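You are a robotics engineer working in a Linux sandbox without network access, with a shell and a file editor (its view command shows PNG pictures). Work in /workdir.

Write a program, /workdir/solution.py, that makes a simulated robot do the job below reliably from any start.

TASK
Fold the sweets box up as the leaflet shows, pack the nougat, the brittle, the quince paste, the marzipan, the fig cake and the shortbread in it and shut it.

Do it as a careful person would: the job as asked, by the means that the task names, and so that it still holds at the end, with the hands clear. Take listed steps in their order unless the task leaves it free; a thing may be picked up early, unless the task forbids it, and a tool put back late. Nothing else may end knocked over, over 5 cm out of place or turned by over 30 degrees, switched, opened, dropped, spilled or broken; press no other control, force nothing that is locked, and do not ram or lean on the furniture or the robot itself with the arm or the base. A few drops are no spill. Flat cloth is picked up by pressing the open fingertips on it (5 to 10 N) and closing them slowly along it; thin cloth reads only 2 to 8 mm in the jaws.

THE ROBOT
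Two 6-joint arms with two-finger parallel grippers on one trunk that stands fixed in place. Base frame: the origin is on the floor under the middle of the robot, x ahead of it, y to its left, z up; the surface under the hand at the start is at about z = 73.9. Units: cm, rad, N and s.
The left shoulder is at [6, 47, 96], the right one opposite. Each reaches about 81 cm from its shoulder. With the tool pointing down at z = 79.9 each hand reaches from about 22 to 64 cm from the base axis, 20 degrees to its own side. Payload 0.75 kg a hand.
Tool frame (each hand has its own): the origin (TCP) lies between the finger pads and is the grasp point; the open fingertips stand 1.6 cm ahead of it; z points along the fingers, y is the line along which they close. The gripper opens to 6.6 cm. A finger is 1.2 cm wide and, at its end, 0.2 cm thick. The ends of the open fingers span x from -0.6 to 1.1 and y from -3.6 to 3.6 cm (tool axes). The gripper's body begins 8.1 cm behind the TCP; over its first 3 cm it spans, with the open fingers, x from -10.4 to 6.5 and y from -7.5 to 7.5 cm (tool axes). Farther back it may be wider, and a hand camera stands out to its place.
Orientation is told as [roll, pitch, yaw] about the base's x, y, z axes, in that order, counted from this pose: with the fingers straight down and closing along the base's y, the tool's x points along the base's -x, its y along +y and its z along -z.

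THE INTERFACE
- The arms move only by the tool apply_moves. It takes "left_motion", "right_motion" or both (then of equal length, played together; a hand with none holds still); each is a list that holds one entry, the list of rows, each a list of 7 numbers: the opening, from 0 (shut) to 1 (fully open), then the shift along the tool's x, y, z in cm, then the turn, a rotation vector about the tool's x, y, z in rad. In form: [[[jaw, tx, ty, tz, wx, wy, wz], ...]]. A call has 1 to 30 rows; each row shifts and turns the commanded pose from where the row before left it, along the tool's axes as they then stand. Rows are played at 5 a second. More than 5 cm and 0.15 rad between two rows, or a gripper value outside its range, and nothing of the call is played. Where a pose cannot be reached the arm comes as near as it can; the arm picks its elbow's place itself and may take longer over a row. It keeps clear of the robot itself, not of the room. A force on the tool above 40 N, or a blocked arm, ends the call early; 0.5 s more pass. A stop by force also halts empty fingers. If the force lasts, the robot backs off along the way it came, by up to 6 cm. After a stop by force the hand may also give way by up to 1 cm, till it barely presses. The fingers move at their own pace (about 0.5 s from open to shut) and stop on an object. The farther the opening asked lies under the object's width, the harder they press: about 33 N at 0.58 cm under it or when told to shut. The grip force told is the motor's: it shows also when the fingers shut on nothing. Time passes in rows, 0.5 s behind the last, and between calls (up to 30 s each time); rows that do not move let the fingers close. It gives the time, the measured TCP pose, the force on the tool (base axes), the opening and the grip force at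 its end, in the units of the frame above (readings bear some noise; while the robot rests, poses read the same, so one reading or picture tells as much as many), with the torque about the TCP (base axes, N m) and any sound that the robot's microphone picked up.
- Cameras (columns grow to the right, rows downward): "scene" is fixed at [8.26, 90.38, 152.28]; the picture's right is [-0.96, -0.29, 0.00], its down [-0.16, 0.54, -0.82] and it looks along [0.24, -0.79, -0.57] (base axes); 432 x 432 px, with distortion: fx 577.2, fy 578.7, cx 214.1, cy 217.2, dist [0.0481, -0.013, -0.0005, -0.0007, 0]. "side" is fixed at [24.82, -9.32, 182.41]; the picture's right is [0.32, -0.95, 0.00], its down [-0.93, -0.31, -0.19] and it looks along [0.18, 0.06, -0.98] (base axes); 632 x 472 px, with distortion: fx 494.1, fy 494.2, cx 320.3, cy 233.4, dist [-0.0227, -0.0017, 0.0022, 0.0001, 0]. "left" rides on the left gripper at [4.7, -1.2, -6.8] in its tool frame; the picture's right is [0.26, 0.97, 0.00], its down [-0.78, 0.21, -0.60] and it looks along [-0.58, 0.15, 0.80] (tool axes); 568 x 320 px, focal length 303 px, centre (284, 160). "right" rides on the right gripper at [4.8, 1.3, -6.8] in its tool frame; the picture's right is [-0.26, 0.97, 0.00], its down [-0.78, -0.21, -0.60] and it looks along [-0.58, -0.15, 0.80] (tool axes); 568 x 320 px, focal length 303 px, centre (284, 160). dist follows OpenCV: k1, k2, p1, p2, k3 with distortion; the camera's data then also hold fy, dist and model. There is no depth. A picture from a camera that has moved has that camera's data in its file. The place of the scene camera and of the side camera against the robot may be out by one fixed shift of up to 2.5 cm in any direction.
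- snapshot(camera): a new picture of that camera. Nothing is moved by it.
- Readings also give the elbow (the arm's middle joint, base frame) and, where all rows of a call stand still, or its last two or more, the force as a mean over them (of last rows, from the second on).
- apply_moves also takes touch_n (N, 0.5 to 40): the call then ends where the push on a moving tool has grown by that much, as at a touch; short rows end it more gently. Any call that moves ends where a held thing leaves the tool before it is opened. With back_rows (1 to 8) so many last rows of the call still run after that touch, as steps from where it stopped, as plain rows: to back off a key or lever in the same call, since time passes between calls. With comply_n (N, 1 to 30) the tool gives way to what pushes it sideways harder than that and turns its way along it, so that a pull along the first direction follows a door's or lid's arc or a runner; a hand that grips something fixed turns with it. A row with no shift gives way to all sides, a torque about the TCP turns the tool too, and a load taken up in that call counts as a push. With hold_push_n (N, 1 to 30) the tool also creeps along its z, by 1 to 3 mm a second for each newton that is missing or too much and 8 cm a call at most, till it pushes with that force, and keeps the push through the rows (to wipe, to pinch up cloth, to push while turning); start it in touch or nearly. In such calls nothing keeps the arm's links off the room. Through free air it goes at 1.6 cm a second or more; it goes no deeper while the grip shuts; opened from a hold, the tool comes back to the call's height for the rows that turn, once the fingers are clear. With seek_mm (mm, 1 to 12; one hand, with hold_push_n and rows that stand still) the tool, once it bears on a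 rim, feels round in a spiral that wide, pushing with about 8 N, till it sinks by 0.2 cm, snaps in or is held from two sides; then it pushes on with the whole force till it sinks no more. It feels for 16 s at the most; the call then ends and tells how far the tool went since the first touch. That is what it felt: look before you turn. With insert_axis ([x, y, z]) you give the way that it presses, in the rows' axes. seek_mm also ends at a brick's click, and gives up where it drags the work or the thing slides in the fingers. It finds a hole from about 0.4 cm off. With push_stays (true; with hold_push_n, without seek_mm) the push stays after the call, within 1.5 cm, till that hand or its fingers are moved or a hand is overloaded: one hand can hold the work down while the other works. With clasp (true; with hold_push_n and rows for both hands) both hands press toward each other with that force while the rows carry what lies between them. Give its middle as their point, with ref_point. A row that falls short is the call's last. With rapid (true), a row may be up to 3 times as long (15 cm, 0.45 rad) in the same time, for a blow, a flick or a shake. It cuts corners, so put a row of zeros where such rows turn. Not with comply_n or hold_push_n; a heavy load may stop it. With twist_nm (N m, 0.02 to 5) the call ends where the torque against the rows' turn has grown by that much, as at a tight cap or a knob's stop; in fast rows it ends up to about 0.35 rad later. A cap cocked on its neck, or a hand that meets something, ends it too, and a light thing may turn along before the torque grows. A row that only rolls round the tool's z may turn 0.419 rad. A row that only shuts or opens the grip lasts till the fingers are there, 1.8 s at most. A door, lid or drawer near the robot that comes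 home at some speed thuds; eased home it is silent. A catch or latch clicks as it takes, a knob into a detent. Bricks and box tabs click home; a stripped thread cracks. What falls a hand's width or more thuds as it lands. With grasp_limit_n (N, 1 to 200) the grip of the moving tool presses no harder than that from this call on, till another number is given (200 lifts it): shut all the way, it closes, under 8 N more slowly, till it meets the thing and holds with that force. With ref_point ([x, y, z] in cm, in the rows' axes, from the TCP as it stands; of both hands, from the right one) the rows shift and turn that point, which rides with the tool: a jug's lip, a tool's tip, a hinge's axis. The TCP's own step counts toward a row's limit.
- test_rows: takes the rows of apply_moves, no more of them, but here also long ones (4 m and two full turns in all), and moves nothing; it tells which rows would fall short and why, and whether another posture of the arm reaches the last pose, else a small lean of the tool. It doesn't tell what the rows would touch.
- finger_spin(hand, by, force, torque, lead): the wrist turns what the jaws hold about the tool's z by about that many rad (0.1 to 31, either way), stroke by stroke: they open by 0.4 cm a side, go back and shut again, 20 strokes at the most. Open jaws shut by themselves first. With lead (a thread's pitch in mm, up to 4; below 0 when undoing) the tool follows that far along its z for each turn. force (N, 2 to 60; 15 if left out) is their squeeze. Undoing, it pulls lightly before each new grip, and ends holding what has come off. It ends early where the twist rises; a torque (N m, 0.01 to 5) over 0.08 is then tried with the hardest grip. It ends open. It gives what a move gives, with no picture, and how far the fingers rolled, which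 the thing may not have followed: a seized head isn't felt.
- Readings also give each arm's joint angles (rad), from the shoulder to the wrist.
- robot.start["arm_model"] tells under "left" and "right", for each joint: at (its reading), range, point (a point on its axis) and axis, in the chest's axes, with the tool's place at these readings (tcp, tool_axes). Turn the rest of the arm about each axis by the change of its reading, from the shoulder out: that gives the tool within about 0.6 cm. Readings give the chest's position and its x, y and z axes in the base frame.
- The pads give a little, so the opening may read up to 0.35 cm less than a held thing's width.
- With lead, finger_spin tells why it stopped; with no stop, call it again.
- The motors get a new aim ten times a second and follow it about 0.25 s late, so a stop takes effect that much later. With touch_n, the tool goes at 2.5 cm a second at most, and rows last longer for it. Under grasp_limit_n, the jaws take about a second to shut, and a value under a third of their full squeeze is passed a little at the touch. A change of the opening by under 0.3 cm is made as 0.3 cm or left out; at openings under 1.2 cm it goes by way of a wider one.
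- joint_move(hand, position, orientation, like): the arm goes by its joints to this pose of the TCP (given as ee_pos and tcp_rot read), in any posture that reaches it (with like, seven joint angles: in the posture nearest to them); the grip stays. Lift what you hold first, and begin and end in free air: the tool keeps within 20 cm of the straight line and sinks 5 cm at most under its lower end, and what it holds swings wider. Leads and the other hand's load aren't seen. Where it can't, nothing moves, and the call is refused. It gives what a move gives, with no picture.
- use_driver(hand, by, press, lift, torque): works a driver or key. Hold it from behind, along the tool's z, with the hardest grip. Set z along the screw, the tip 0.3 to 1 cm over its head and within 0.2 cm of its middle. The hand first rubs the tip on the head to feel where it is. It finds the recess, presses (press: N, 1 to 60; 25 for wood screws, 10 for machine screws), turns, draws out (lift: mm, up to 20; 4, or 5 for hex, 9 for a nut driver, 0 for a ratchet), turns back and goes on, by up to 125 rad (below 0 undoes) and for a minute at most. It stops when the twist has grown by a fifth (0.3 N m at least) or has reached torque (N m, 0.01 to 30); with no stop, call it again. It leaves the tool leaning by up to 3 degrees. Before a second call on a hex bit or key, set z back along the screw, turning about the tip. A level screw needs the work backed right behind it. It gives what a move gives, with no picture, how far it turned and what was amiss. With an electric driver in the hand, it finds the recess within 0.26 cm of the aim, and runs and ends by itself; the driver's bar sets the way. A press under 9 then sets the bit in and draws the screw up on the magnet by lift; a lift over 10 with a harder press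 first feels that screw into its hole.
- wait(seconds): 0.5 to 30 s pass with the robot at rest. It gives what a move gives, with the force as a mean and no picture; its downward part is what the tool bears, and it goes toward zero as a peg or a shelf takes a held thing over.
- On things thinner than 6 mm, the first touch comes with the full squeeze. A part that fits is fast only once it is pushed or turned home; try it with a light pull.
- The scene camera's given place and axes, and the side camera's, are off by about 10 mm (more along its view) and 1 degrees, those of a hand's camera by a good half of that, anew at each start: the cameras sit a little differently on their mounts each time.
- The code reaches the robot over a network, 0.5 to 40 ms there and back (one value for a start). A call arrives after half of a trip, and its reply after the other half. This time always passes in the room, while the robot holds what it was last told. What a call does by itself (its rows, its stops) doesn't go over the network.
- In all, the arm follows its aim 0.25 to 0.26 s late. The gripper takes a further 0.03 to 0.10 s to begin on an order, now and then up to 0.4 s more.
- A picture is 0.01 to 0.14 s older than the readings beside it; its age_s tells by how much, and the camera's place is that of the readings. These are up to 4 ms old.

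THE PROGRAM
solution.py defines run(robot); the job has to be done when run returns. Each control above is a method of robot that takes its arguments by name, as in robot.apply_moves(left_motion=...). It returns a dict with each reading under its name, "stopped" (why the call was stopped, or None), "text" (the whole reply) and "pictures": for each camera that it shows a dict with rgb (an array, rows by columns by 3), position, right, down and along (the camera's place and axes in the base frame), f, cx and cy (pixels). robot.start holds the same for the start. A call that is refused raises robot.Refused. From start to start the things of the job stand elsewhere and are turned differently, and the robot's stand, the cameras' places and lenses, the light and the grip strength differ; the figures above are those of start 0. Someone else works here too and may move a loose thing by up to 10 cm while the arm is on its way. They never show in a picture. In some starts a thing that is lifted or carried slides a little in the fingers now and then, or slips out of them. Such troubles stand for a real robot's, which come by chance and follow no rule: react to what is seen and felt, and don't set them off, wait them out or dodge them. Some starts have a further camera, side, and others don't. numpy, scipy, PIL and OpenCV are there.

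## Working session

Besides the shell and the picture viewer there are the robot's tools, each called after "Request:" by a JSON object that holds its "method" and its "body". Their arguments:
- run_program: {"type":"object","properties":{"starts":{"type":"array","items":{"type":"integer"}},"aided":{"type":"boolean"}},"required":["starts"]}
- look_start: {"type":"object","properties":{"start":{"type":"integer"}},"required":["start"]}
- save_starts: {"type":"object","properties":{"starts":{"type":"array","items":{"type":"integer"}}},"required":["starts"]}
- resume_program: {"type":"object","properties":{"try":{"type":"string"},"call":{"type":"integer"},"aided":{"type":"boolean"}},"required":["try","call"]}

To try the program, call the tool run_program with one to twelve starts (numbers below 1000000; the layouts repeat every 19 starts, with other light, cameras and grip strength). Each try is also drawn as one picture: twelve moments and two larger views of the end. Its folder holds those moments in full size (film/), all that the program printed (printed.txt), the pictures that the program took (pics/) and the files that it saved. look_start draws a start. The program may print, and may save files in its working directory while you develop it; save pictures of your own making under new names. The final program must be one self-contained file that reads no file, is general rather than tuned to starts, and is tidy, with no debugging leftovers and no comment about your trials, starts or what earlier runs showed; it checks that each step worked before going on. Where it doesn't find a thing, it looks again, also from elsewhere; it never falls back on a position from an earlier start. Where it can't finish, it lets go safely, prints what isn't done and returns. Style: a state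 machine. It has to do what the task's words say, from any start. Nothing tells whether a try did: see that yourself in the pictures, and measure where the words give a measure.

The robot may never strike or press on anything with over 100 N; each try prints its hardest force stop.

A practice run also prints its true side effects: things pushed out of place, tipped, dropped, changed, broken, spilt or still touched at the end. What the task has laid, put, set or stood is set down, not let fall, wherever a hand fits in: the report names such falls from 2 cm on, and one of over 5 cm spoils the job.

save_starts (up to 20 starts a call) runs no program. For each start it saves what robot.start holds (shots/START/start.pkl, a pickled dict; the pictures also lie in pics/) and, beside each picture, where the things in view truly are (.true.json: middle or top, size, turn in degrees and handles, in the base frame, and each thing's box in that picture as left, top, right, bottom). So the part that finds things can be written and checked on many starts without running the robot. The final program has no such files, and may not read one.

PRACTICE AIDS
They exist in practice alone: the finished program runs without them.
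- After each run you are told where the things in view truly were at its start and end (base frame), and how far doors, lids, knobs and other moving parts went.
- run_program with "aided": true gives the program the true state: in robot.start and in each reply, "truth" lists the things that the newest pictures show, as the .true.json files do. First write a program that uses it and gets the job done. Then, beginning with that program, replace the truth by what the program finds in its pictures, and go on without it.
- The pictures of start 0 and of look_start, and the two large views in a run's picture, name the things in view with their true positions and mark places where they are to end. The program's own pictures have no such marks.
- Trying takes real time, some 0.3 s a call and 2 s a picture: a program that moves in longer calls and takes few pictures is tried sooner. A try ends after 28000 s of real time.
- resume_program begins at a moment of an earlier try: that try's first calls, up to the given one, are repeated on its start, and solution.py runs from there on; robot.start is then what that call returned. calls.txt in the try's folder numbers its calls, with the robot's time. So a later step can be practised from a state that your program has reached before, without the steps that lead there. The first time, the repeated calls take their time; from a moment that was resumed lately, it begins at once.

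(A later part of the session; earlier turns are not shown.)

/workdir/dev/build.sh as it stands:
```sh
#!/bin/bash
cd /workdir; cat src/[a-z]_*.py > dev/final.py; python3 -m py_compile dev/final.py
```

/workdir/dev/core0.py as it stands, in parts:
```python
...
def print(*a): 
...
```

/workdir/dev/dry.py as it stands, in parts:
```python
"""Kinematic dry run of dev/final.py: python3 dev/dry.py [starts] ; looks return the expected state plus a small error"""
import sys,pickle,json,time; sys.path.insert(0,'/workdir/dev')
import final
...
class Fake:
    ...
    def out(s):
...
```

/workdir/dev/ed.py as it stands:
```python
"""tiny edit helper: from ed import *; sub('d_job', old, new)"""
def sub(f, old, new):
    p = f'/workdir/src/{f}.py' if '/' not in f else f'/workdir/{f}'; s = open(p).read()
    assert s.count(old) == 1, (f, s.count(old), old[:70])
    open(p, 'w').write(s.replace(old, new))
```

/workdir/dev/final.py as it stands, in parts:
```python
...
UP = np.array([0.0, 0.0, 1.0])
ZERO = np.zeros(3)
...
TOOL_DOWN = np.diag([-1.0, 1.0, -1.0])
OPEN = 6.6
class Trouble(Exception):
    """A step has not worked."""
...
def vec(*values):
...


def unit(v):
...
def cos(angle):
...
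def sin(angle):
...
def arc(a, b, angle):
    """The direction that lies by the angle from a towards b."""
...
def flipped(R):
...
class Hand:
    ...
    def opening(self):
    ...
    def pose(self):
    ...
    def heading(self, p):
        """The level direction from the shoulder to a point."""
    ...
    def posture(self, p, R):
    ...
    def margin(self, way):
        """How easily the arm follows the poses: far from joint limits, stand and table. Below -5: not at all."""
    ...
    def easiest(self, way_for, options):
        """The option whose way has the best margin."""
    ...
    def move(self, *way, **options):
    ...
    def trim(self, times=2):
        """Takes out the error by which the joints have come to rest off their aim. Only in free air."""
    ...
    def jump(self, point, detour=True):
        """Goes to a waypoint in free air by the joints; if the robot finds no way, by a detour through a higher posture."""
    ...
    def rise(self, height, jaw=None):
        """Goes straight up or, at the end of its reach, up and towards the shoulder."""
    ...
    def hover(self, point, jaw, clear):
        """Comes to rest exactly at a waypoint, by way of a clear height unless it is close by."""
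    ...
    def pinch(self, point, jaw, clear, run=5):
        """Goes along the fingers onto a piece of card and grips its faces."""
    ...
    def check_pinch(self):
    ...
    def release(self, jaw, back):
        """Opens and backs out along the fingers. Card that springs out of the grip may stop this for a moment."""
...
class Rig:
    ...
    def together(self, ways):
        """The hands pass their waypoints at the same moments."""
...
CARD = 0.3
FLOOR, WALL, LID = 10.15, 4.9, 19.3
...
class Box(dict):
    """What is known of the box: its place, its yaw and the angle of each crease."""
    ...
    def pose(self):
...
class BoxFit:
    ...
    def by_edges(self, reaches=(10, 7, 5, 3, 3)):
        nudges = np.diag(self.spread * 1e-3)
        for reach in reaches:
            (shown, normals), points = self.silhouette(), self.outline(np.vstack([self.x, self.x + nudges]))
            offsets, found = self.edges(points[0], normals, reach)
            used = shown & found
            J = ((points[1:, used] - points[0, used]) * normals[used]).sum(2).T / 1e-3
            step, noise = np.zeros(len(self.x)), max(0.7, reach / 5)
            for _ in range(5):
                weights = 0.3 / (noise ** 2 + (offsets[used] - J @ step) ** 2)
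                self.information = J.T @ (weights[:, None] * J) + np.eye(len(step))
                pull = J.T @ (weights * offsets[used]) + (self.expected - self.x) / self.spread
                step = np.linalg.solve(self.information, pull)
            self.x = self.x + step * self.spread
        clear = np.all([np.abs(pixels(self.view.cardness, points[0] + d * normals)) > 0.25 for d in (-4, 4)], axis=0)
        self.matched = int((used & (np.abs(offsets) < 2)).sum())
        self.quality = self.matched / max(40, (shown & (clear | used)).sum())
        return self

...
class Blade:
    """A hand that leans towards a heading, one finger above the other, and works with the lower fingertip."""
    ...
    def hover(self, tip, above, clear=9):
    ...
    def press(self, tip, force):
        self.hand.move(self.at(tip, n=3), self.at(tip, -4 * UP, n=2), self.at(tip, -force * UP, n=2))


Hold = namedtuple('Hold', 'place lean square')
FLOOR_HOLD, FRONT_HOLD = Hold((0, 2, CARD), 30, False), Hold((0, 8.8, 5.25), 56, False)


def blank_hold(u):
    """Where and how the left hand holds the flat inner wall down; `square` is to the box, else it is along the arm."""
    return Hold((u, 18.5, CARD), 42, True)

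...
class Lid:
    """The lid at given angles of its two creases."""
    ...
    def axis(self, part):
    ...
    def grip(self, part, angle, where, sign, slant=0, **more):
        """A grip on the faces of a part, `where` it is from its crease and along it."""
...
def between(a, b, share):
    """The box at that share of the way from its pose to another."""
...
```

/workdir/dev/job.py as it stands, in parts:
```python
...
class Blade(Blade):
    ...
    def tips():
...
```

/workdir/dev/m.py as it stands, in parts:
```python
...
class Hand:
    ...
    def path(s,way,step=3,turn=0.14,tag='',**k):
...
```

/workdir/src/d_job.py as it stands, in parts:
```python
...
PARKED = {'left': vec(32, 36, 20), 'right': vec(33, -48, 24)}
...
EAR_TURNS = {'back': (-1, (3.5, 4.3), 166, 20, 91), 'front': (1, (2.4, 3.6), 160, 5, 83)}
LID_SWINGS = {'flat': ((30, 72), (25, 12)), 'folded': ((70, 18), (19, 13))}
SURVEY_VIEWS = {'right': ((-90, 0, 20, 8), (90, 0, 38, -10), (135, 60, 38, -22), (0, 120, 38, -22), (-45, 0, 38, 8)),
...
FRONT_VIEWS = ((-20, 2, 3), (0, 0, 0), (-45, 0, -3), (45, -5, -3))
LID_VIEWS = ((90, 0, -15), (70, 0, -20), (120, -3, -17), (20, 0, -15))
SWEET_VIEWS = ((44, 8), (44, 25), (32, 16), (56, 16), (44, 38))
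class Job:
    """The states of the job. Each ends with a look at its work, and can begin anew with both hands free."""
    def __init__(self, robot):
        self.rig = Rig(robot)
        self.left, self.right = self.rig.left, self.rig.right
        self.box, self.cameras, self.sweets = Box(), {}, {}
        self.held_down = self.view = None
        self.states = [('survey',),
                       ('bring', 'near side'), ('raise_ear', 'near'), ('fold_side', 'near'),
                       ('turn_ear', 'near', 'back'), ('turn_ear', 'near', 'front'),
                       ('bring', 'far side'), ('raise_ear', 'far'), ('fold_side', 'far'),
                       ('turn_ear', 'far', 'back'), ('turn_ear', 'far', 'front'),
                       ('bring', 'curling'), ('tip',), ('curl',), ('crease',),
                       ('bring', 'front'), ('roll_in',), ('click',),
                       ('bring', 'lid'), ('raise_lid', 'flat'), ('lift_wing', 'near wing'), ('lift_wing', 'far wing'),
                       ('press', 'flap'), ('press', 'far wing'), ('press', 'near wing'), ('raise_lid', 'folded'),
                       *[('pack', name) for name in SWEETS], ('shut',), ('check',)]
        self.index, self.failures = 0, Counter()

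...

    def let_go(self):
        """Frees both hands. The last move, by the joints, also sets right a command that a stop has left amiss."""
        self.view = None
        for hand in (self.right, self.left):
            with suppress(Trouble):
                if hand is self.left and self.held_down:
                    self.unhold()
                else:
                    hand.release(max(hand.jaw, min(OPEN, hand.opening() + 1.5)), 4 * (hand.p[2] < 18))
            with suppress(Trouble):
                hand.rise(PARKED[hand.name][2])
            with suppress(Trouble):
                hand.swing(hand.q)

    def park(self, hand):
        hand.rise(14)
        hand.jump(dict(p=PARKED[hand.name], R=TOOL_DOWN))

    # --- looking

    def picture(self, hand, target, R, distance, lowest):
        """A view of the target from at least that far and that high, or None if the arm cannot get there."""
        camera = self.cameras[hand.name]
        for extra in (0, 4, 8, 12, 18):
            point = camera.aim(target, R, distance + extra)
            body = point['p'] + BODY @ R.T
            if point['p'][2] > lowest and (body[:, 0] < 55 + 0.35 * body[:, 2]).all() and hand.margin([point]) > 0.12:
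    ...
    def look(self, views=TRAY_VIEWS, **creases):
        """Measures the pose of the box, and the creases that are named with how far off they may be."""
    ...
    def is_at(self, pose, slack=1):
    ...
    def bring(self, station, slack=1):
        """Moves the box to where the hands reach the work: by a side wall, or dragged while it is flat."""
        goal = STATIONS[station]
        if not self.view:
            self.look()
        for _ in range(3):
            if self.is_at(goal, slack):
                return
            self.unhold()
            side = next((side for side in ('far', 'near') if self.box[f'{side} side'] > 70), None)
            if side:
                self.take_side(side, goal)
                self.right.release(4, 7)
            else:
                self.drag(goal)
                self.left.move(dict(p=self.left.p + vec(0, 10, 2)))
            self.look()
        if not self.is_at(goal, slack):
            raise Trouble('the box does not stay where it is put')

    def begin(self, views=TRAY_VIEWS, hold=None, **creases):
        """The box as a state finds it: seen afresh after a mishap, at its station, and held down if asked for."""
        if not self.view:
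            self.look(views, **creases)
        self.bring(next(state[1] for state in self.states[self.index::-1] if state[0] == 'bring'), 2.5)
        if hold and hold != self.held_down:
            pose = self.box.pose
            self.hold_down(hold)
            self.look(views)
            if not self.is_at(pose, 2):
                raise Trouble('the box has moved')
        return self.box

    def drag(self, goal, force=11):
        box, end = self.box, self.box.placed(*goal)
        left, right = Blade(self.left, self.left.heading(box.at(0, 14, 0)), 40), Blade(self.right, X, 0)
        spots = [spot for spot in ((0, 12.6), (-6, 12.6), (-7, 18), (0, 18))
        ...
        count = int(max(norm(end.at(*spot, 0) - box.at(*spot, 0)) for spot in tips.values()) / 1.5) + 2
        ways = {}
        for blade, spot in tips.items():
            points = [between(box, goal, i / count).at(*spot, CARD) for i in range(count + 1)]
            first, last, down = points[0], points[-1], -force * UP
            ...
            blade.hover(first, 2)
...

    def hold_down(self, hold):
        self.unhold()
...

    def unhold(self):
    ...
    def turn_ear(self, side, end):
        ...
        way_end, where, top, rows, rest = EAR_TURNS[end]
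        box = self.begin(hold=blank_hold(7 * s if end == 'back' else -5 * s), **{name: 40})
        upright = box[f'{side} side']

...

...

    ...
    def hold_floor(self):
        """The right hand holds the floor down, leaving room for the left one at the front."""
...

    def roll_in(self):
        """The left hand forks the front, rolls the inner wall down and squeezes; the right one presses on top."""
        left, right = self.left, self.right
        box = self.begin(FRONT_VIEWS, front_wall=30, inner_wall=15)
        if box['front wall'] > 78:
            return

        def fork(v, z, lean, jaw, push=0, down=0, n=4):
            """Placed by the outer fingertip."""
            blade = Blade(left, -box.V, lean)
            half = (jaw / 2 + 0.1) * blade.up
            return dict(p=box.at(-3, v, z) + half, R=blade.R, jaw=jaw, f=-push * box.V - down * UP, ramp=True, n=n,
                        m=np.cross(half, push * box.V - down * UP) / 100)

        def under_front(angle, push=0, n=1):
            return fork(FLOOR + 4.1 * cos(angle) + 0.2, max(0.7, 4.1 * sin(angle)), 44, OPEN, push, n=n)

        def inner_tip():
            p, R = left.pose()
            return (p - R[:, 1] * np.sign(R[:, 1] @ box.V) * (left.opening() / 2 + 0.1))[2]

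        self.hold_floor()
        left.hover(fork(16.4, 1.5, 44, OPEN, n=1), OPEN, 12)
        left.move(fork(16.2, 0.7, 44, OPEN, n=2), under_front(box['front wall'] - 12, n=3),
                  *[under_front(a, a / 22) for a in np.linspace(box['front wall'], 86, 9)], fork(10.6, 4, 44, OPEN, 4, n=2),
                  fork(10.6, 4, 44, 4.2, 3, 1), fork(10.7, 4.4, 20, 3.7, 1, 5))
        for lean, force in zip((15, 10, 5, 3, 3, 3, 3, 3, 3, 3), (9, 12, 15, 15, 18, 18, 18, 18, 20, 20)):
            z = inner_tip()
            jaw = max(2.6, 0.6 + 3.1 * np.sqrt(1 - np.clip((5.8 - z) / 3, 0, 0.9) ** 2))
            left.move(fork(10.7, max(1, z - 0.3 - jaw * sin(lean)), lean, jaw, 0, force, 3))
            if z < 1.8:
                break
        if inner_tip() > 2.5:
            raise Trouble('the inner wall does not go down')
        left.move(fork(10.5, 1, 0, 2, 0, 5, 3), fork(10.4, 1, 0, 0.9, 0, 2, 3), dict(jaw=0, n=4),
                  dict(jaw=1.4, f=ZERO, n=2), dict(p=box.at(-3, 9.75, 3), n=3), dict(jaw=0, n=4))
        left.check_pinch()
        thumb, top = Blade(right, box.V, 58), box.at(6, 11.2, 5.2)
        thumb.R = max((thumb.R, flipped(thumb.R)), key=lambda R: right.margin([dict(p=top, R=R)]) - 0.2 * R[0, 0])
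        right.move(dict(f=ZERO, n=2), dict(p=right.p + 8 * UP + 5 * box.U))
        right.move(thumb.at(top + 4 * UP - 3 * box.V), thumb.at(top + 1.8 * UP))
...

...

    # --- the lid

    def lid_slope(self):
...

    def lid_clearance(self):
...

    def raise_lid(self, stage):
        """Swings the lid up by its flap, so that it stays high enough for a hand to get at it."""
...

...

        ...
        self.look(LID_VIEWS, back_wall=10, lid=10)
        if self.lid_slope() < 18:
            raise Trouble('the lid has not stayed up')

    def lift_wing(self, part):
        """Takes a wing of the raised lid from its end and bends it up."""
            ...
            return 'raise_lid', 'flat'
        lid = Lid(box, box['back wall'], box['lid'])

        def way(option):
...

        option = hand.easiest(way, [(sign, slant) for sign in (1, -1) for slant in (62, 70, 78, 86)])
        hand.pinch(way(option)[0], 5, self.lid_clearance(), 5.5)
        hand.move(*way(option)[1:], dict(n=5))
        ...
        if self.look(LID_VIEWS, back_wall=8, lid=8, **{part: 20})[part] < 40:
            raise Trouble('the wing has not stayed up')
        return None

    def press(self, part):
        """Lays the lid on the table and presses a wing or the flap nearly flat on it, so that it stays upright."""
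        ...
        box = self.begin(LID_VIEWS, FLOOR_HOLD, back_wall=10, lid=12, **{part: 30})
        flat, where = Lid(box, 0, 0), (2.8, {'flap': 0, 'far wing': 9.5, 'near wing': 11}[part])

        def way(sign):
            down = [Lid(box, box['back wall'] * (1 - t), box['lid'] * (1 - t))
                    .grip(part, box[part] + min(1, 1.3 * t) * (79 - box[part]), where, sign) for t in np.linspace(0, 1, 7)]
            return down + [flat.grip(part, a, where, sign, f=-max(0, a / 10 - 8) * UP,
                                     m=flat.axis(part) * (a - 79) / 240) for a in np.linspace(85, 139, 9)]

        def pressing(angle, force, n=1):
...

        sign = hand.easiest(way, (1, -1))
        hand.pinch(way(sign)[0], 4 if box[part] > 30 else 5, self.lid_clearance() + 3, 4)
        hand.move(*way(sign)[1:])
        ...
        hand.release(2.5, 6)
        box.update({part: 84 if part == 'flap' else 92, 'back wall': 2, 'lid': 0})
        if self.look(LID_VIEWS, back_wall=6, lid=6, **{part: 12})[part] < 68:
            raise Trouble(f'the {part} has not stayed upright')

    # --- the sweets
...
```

```bash
cd /workdir/dev; cat > /tmp/e2.py <<'E'
import sys; sys.path.insert(0,'/workdir/dev')
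from ed import *
F='d_job'
def cut(a,b,new):
    s=open('/workdir/src/d_job.py').read(); i=s.index(a); j=s.index(b,i); open('/workdir/src/d_job.py','w').write(s[:i]+new+s[j:])
sub(F,"('lift_wing', 'near wing'), ('lift_wing', 'far wing'),","('lift_wing', 'far wing'), ('lift_wing', 'near wing'),")
sub(F,"blank_hold(7 * s if end == 'back' else -5 * s)","blank_hold(7 * s if end == 'back' else 2 - 3 * s)")
cut("    def let_go(self):","    # --- looking",'''    def let_go(self):
        """Frees and parks both hands. A move by the joints also sets right a command that a stop has left amiss."""
        self.view = None
        for hand in (self.right, self.left):
            with suppress(Trouble):
                if hand is self.left and self.held_down:
                    self.unhold()
                elif hand.p[2] < 18 or hand.jaw < 1:
                    hand.release(OPEN if hand.opening() > 0.09 else 0, 4)
            with suppress(Trouble):
                hand.rise(PARKED[hand.name][2])
            with suppress(Trouble):
                self.park(hand)

    def park(self, hand):
        hand.rise(14)
        hand.jump(dict(p=PARKED[hand.name], R=TOOL_DOWN))

''')
sub(F,"""            self.look(views)
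            if not self.is_at(pose, 2):""","""            self.look(views, **dict.fromkeys(creases, 4))
            if not self.is_at(pose, 2):""")
sub(F,"""        for _ in range(3):
            if self.is_at(goal, slack):""","""        for _ in range(5):
            if self.is_at(goal, slack):""")
cut("        ways = {}\n        for blade, spot in tips.items():","    def hold_down(self",'''        ways, ends = {}, {}
        for blade, spot in tips.items():
            points = [between(box, goal, i / count).at(*spot, CARD) for i in range(count + 1)]
            pull = force * (0.42 * unit(points[-1] - points[0]) - UP)
            blade.hover(points[0], 2)
            ways[blade.hand] = [blade.at(points[0], n=2), blade.at(points[0], -force * UP, n=2),
                                *[blade.at(p, pull) for p in points], dict(n=2)]
            ends[blade] = points[-1]
        self.rig.together(ways)
        lags = {blade: (p - blade.tip()) * vec(1, 1, 0) for blade, p in ends.items()}
        self.rig.together({blade.hand: [dict(p=blade.hand.p + 0.8 * lags[blade], n=3), dict(n=2), dict(f=-force * UP),
                                        blade.at(p, n=2), blade.at(p + 9 * UP)] for blade, p in ends.items()})
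        self.box = end

''')
cut("    def roll_in(self):","    # --- the lid",'''    def roll_in(self):
        """Rolls the inner wall in over the ears and gets its tabs into their slots."""
        box = self.begin(FRONT_VIEWS, front_wall=30, inner_wall=15)
        if box['front wall'] > 78:
            return
        self.hold_floor()
        front = box['front wall']
        box.update(SPRUNG)
        self.fork(front)
        self.seat_tabs()
        self.left.release(4.5, 8)
        self.left.move(dict(p=self.left.p + vec(0, 16, 4)))
        box.update(ROLLED_IN)
        with suppress(Trouble):
            if self.look(FRONT_VIEWS[:2], front_wall=20)['front wall'] > 78:
                box['front wall'] = 90
                return
        box.update(SPRUNG)
        raise Trouble('the front has sprung open')

    def fork(self, front):
        """One finger of the left hand raises the front wall, the other rolls the inner wall down; then they squeeze."""
        hand, box = self.left, self.box

        def at(v, z, lean, jaw, push=0, down=0, n=4):
            """Placed by the outer fingertip."""
            blade = Blade(hand, -box.V, lean)
            half = (jaw / 2 + 0.1) * blade.up
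            return dict(p=box.at(-2, v, z) + half, R=flipped(blade.R), jaw=jaw, f=-push * box.V - down * UP, ramp=True,
                        m=np.cross(half, push * box.V - down * UP) / 100, n=n)

        def under(angle, push=0, n=1):
            return at(FLOOR + 4.1 * cos(angle) + 0.2, max(0.7, 4.1 * sin(angle)), 44, OPEN, push, n=n)

        def inner_tip():
            p, R = hand.pose()
            return (p - R[:, 1] * np.sign(R[:, 1] @ box.V) * (hand.opening() / 2 + 0.1))[2]

        hand.hover(at(16.4, 1.5, 44, OPEN, n=1), OPEN, 12)
        hand.move(at(16.2, 0.7, 44, OPEN, n=2), under(front - 12, n=3), *[under(a, a / 22) for a in np.linspace(front, 86, 9)],
                  at(10.6, 4, 44, OPEN, 4, n=2), at(10.6, 4, 44, 4.2, 3, 1), at(10.7, 4.4, 20, 3.7, 1, 5))
        for lean, force in zip((12, 5, 3, 3, 3, 3, 3, 3, 3, 3), (11, 15, 15, 18, 18, 18, 18, 18, 20, 20)):
            z = inner_tip()
            jaw = max(2.6, 0.6 + 3.1 * np.sqrt(1 - np.clip((5.8 - z) / 3, 0, 0.9) ** 2))
            hand.move(at(10.7, max(1, z - 0.3 - jaw * sin(lean)), lean, jaw, 0, force if z > 1.8 else 8, 3))
            if z < 1.8:
                break
        if inner_tip() > 2.5:
            raise Trouble('the inner wall does not go down')
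        hand.move(at(10.5, 1, 0, 2, 0, 5, 3), at(10.4, 1, 0, 0.9, 0, 2, 3), dict(jaw=0, n=4))
        hand.check_pinch()

    def seat_tabs(self):
        """The right hand presses on the front while the left one eases its squeeze, so that the inner wall sinks."""
        left, right, box = self.left, self.right, self.box
        thumb, top = Blade(right, arc(box.V, -box.U, 10), 58), box.at(7, 11.2, 5.3)
        thumb.R = max((thumb.R, flipped(thumb.R)), key=lambda R: right.margin([dict(p=top, R=R)]) - 0.2 * R[0, 0])
        right.move(dict(f=ZERO, n=2), dict(p=right.p + 8 * UP + 6 * box.U))
        right.move(thumb.at(top + 4 * UP - 3 * box.V), thumb.at(top + 1.7 * UP))
        right.trim()
        thumb.press(top, 12)
        for _ in range(2):
            for squeeze in (18, 12, 8, 5):
                if 'click' not in self.rig.heard:
                    thumb.bear(top, 29)
                    left.move(dict(jaw=0, n=3), grasp_limit_n=squeeze)
            left.move(dict(jaw=0, n=4), grasp_limit_n=200)
        right.move(thumb.at(top, n=3), thumb.at(top + 4 * UP - 3 * box.V), thumb.at(top + 14 * UP - 8 * box.V))

    def click(self):
        """Presses on the inner edge of the front until the tabs click home."""
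        hand = self.left
        if self.begin(FRONT_VIEWS, front_wall=30)['front wall'] < 78:
            self.box.update(SPRUNG)
            return 'roll_in',
        for u in (-1, 2, -4):
            tip = self.box.at(u, 8.7, 5.25)
            blade = Blade(hand, hand.heading(tip), 56)
            blade.hover(tip, 2)
            blade.press(tip, 12)
            blade.bear(tip, 28)
            if 'click' not in self.rig.heard:
                blade.bear(tip, 33)
            hand.move(blade.at(tip, n=3), blade.at(tip + 2 * UP + self.box.V), blade.at(tip + 5 * UP + 4 * self.box.V))
            if 'click' in self.rig.heard:
                hand.move(dict(p=hand.p + vec(0, 12, 4)))
                self.box.update({'wall top': 90, 'inner wall': 90})
                self.view = None
                return None
        raise Trouble('the tabs have not clicked')

''')
sub(F,"""LID_SWINGS =""","""SPRUNG = {'front wall': 51, 'wall top': 35, 'inner wall': 73, 'near side': 80, 'far side': 80}
ROLLED_IN = {'front wall': 85, 'wall top': 80, 'inner wall': 100, 'near side': 89, 'far side': 89,
             'near front ear': 90, 'far front ear': 90}
LID_SWINGS =""")
sub('c_grips',"""self.at(tip, -force * UP, n=2))
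""","""self.at(tip, -force * UP, n=2))

    def bear(self, tip, reading):
        \"\"\"Presses harder, step by step, until the force reads about that much.\"\"\"
        for _ in range(5):
            missing = reading - norm(self.hand.force())
            if missing < 2 or self.hand.f[2] < -33:
                return
            self.hand.move(self.at(tip, self.hand.f - min(7, missing / 1.7) * UP, n=2))
""")
sub(F,"""        if self.lid_slope() < 18:
            return 'raise_lid', 'flat'
        lid = Lid(box, box['back wall'], box['lid'])
""","""        lid = Lid(box, box['back wall'], box['lid'])
""")
sub(F,"""        option = hand.easiest(way, [(sign, slant) for sign in (1, -1) for slant in (62, 70, 78, 86)])
""","""        option = max(((sign, slant) for sign in (1, -1) for slant in (70, 78, 86)), key=lambda o: hand.margin(way(o)))
        if hand.margin(way(option)) < 0.2:
            return 'raise_lid', 'flat'
""")
sub(F,"""            raise Trouble('the wing has not stayed up')
        return None
""","""            raise Trouble('the wing has not stayed up')
        box[part] = 64
        return None
""")
sub(F,"""        flat, where = Lid(box, 0, 0), (2.8, {'flap': 0, 'far wing': 9.5, 'near wing': 11}[part])

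        def way(sign):
            down = [Lid(box, box['back wall'] * (1 - t), box['lid'] * (1 - t))
                    .grip(part, box[part] + min(1, 1.3 * t) * (79 - box[part]), where, sign) for t in np.linspace(0, 1, 7)]
            return down + [flat.grip(part, a, where, sign, f=-max(0, a / 10 - 8) * UP,
                                     m=flat.axis(part) * (a - 79) / 240) for a in np.linspace(85, 139, 9)]
""","""        if part != 'flap' and box[part] < 30:
            return 'lift_wing', part
        flat, where = Lid(box, 0, 0), (2.8, {'flap': 0, 'far wing': 9.5, 'near wing': 11}[part])
        first = 0 if box[part] < 30 else 84

        def way(sign):
            down = [Lid(box, box['back wall'] * (1 - t), box['lid'] * (1 - t))
                    .grip(part, first + min(1, 1.3 * t) * (84 - first), where, sign) for t in np.linspace(0, 1, 7)]
            return down + [flat.grip(part, a, where, sign, f=-max(0, a / 10 - 8) * UP,
                                     m=flat.axis(part) * (a - 79) / 240) for a in np.linspace(90, 139, 8)]
""")
sub(F,"hand.pinch(way(sign)[0], 4 if box[part] > 30 else 5, self.lid_clearance() + 3, 4)","hand.pinch(way(sign)[0], 5.5, self.lid_clearance() + 3, 4)")
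sub(F,"""        box.update({part: 84 if part == 'flap' else 92, 'back wall': 2, 'lid': 0})
        if self.look(LID_VIEWS, back_wall=6, lid=6, **{part: 12})[part] < 68:
            raise Trouble(f'the {part} has not stayed upright')
""","""        box.update({part: 90, 'back wall': 5, 'lid': -5})
        if self.look(LID_VIEWS, back_wall=4, lid=4, **{part: 12})[part] < 72:
            raise Trouble(f'the {part} has not stayed upright')
        box[part] = 90
        return None
""")
sub(F,"LID_VIEWS = ((90, 0, -15), (70, 0, -20),","LID_VIEWS = ((70, 0, -20), (90, 0, -15),")
sub(F,"""    def raise_lid(self, stage):""","""    def raise_lid(self, stage):""")
E
python3 /tmp/e2.py && ./build.sh && python3 dry.py 3 | grep -v "^('pack" | tail -16; cat > /tmp/m2.py <<'E'
import sys; sys.path.insert(0,'/workdir/dev')
from dry import *
f=Fake(3); job=Job(f); h=job.right
box=Box(x=33,y=-14.5,yaw=14)
for bw,la in [(25,-18),(25,-14),(25,-11),(24,-6),(24,-3)]:
    lid=Lid(box,bw,la); out=[]
    for part in ('near wing','far wing'):
        m={(s,sl):round(h.margin([lid.grip(part,a,(1.4,14.5),s,sl) for a in np.linspace(0,126,12)]),2) for s in (1,-1) for sl in (70,78,86)}
        out.append({k:v for k,v in m.items() if v>-5})
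    print(bw,la,out)
box=Box(x=34,y=-13.3,yaw=0); l=job.left
for fl in (lambda R:R, flipped):
    print([round(l.margin([dict(p=box.at(-2,v,z),R=fl(Blade(l,-box.V,lean).R))]),2) for v,z,lean in ((14,12,44),(14,3,44),(9,6,44),(9,5,10),(9.7,1,0),(9.7,9,0))])
for a in (0,10,20):
    t=Blade(h,arc(box.V,-box.U,a),58); print(a,[(round(R[0,0],1),round(h.margin([dict(p=box.at(7,11.2,5.3),R=R)]),2), h.posture(box.at(7,11.2,5.3),R)[0].round(2)) for R in (t.R,flipped(t.R))])
E
python3 /tmp/m2.py
```

```text
('crease',) 24 s 1 pics 0.3 cpu
('bring', 'front') 0 s 0 pics 0.0 cpu
   3 roll_in: the left hand cannot reach [31.5  0.7 12. ]
('roll_in',) 14 s 0 pics 0.1 cpu
('click',) 2 s 1 pics 0.0 cpu
('bring', 'lid') 13 s 1 pics 0.1 cpu
('raise_lid', 'flat') 26 s 2 pics 0.3 cpu
('lift_wing', 'far wing') 20 s 1 pics 0.3 cpu
('lift_wing', 'near wing') 20 s 1 pics 0.2 cpu
('press', 'flap') 23 s 1 pics 0.1 cpu
('press', 'far wing') 22 s 1 pics 0.1 cpu
('press', 'near wing') 22 s 1 pics 0.1 cpu
('raise_lid', 'folded') 18 s 1 pics 0.2 cpu
('shut',) 36 s 1 pics 0.3 cpu
('check',) 4 s 1 pics 0.0 cpu
3 [ 37. -13.   0.] sim 756 calls 464 pics 65
25 -18 [{(1, 70): -0.52, (1, 78): -0.48, (1, 86): -0.67}, {}]
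25 -14 [{(1, 70): -0.18, (1, 78): -0.14, (1, 86): -0.31}, {(-1, 86): -0.31}]
25 -11 [{(1, 70): 0.08, (1, 78): 0.12, (1, 86): -0.03}, {(-1, 78): -0.0, (-1, 86): -0.04}]
24 -6 [{(1, 70): 0.41, (1, 78): 0.46, (1, 86): 0.32}, {(-1, 78): 0.07, (-1, 86): 0.18}]
24 -3 [{(1, 70): 0.44, (1, 78): 0.47, (1, 86): 0.49}, {(-1, 70): -0.01, (-1, 78): 0.12, (-1, 86): 0.23}]
[0.5, 0.5, 0.5, 0.37, 0.19, 0.3]
[-10.47, 0.46, 0.06, 0.38, 0.21, 0.32]
0 [(-1.0, 0.46, array([ 0.65,  0.76,  1.68,  1.65,  0.75, -0.72])), (1.0, 0.47, array([0.66, 0.75, 1.71, 1.67, 0.74, 2.4 ]))]
10 [(-1.0, 0.4, array([ 0.61,  0.82,  1.54,  1.42,  0.89, -0.62])), (1.0, 0.41, array([0.62, 0.81, 1.58, 1.44, 0.88, 2.5 ]))]
20 [(-0.9, 0.32, array([ 0.59,  0.9 ,  1.38,  1.25,  1.05, -0.55])), (0.9, 0.34, array([0.59, 0.88, 1.41, 1.27, 1.04, 2.57]))]
```

```bash
cd /workdir; wc -l dev/src/*.py src/*.py 2>/dev/null; ls dev
```

```text
  381 src/a_motion.py
  458 src/b_vision.py
  104 src/c_grips.py
  753 src/d_job.py
 1696 total
__pycache__
armerr.py
armerr2.py
blankfit.py
build.sh
camlib.py
core0.py
core1.py
dry.py
ed.py
fake.py
final.py
fingerfit.py
harness.py
ident.py
job.py
job_old.py
last.sh
layouts.py
lid.py
lid_090.py
m.py
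mounts.pkl
off.py
pics.py
probe.py
servo.py
sheet.py
show.py
stage.sh
steps.py
stub.py
sum.sh
trueposes.pkl
views.py
```

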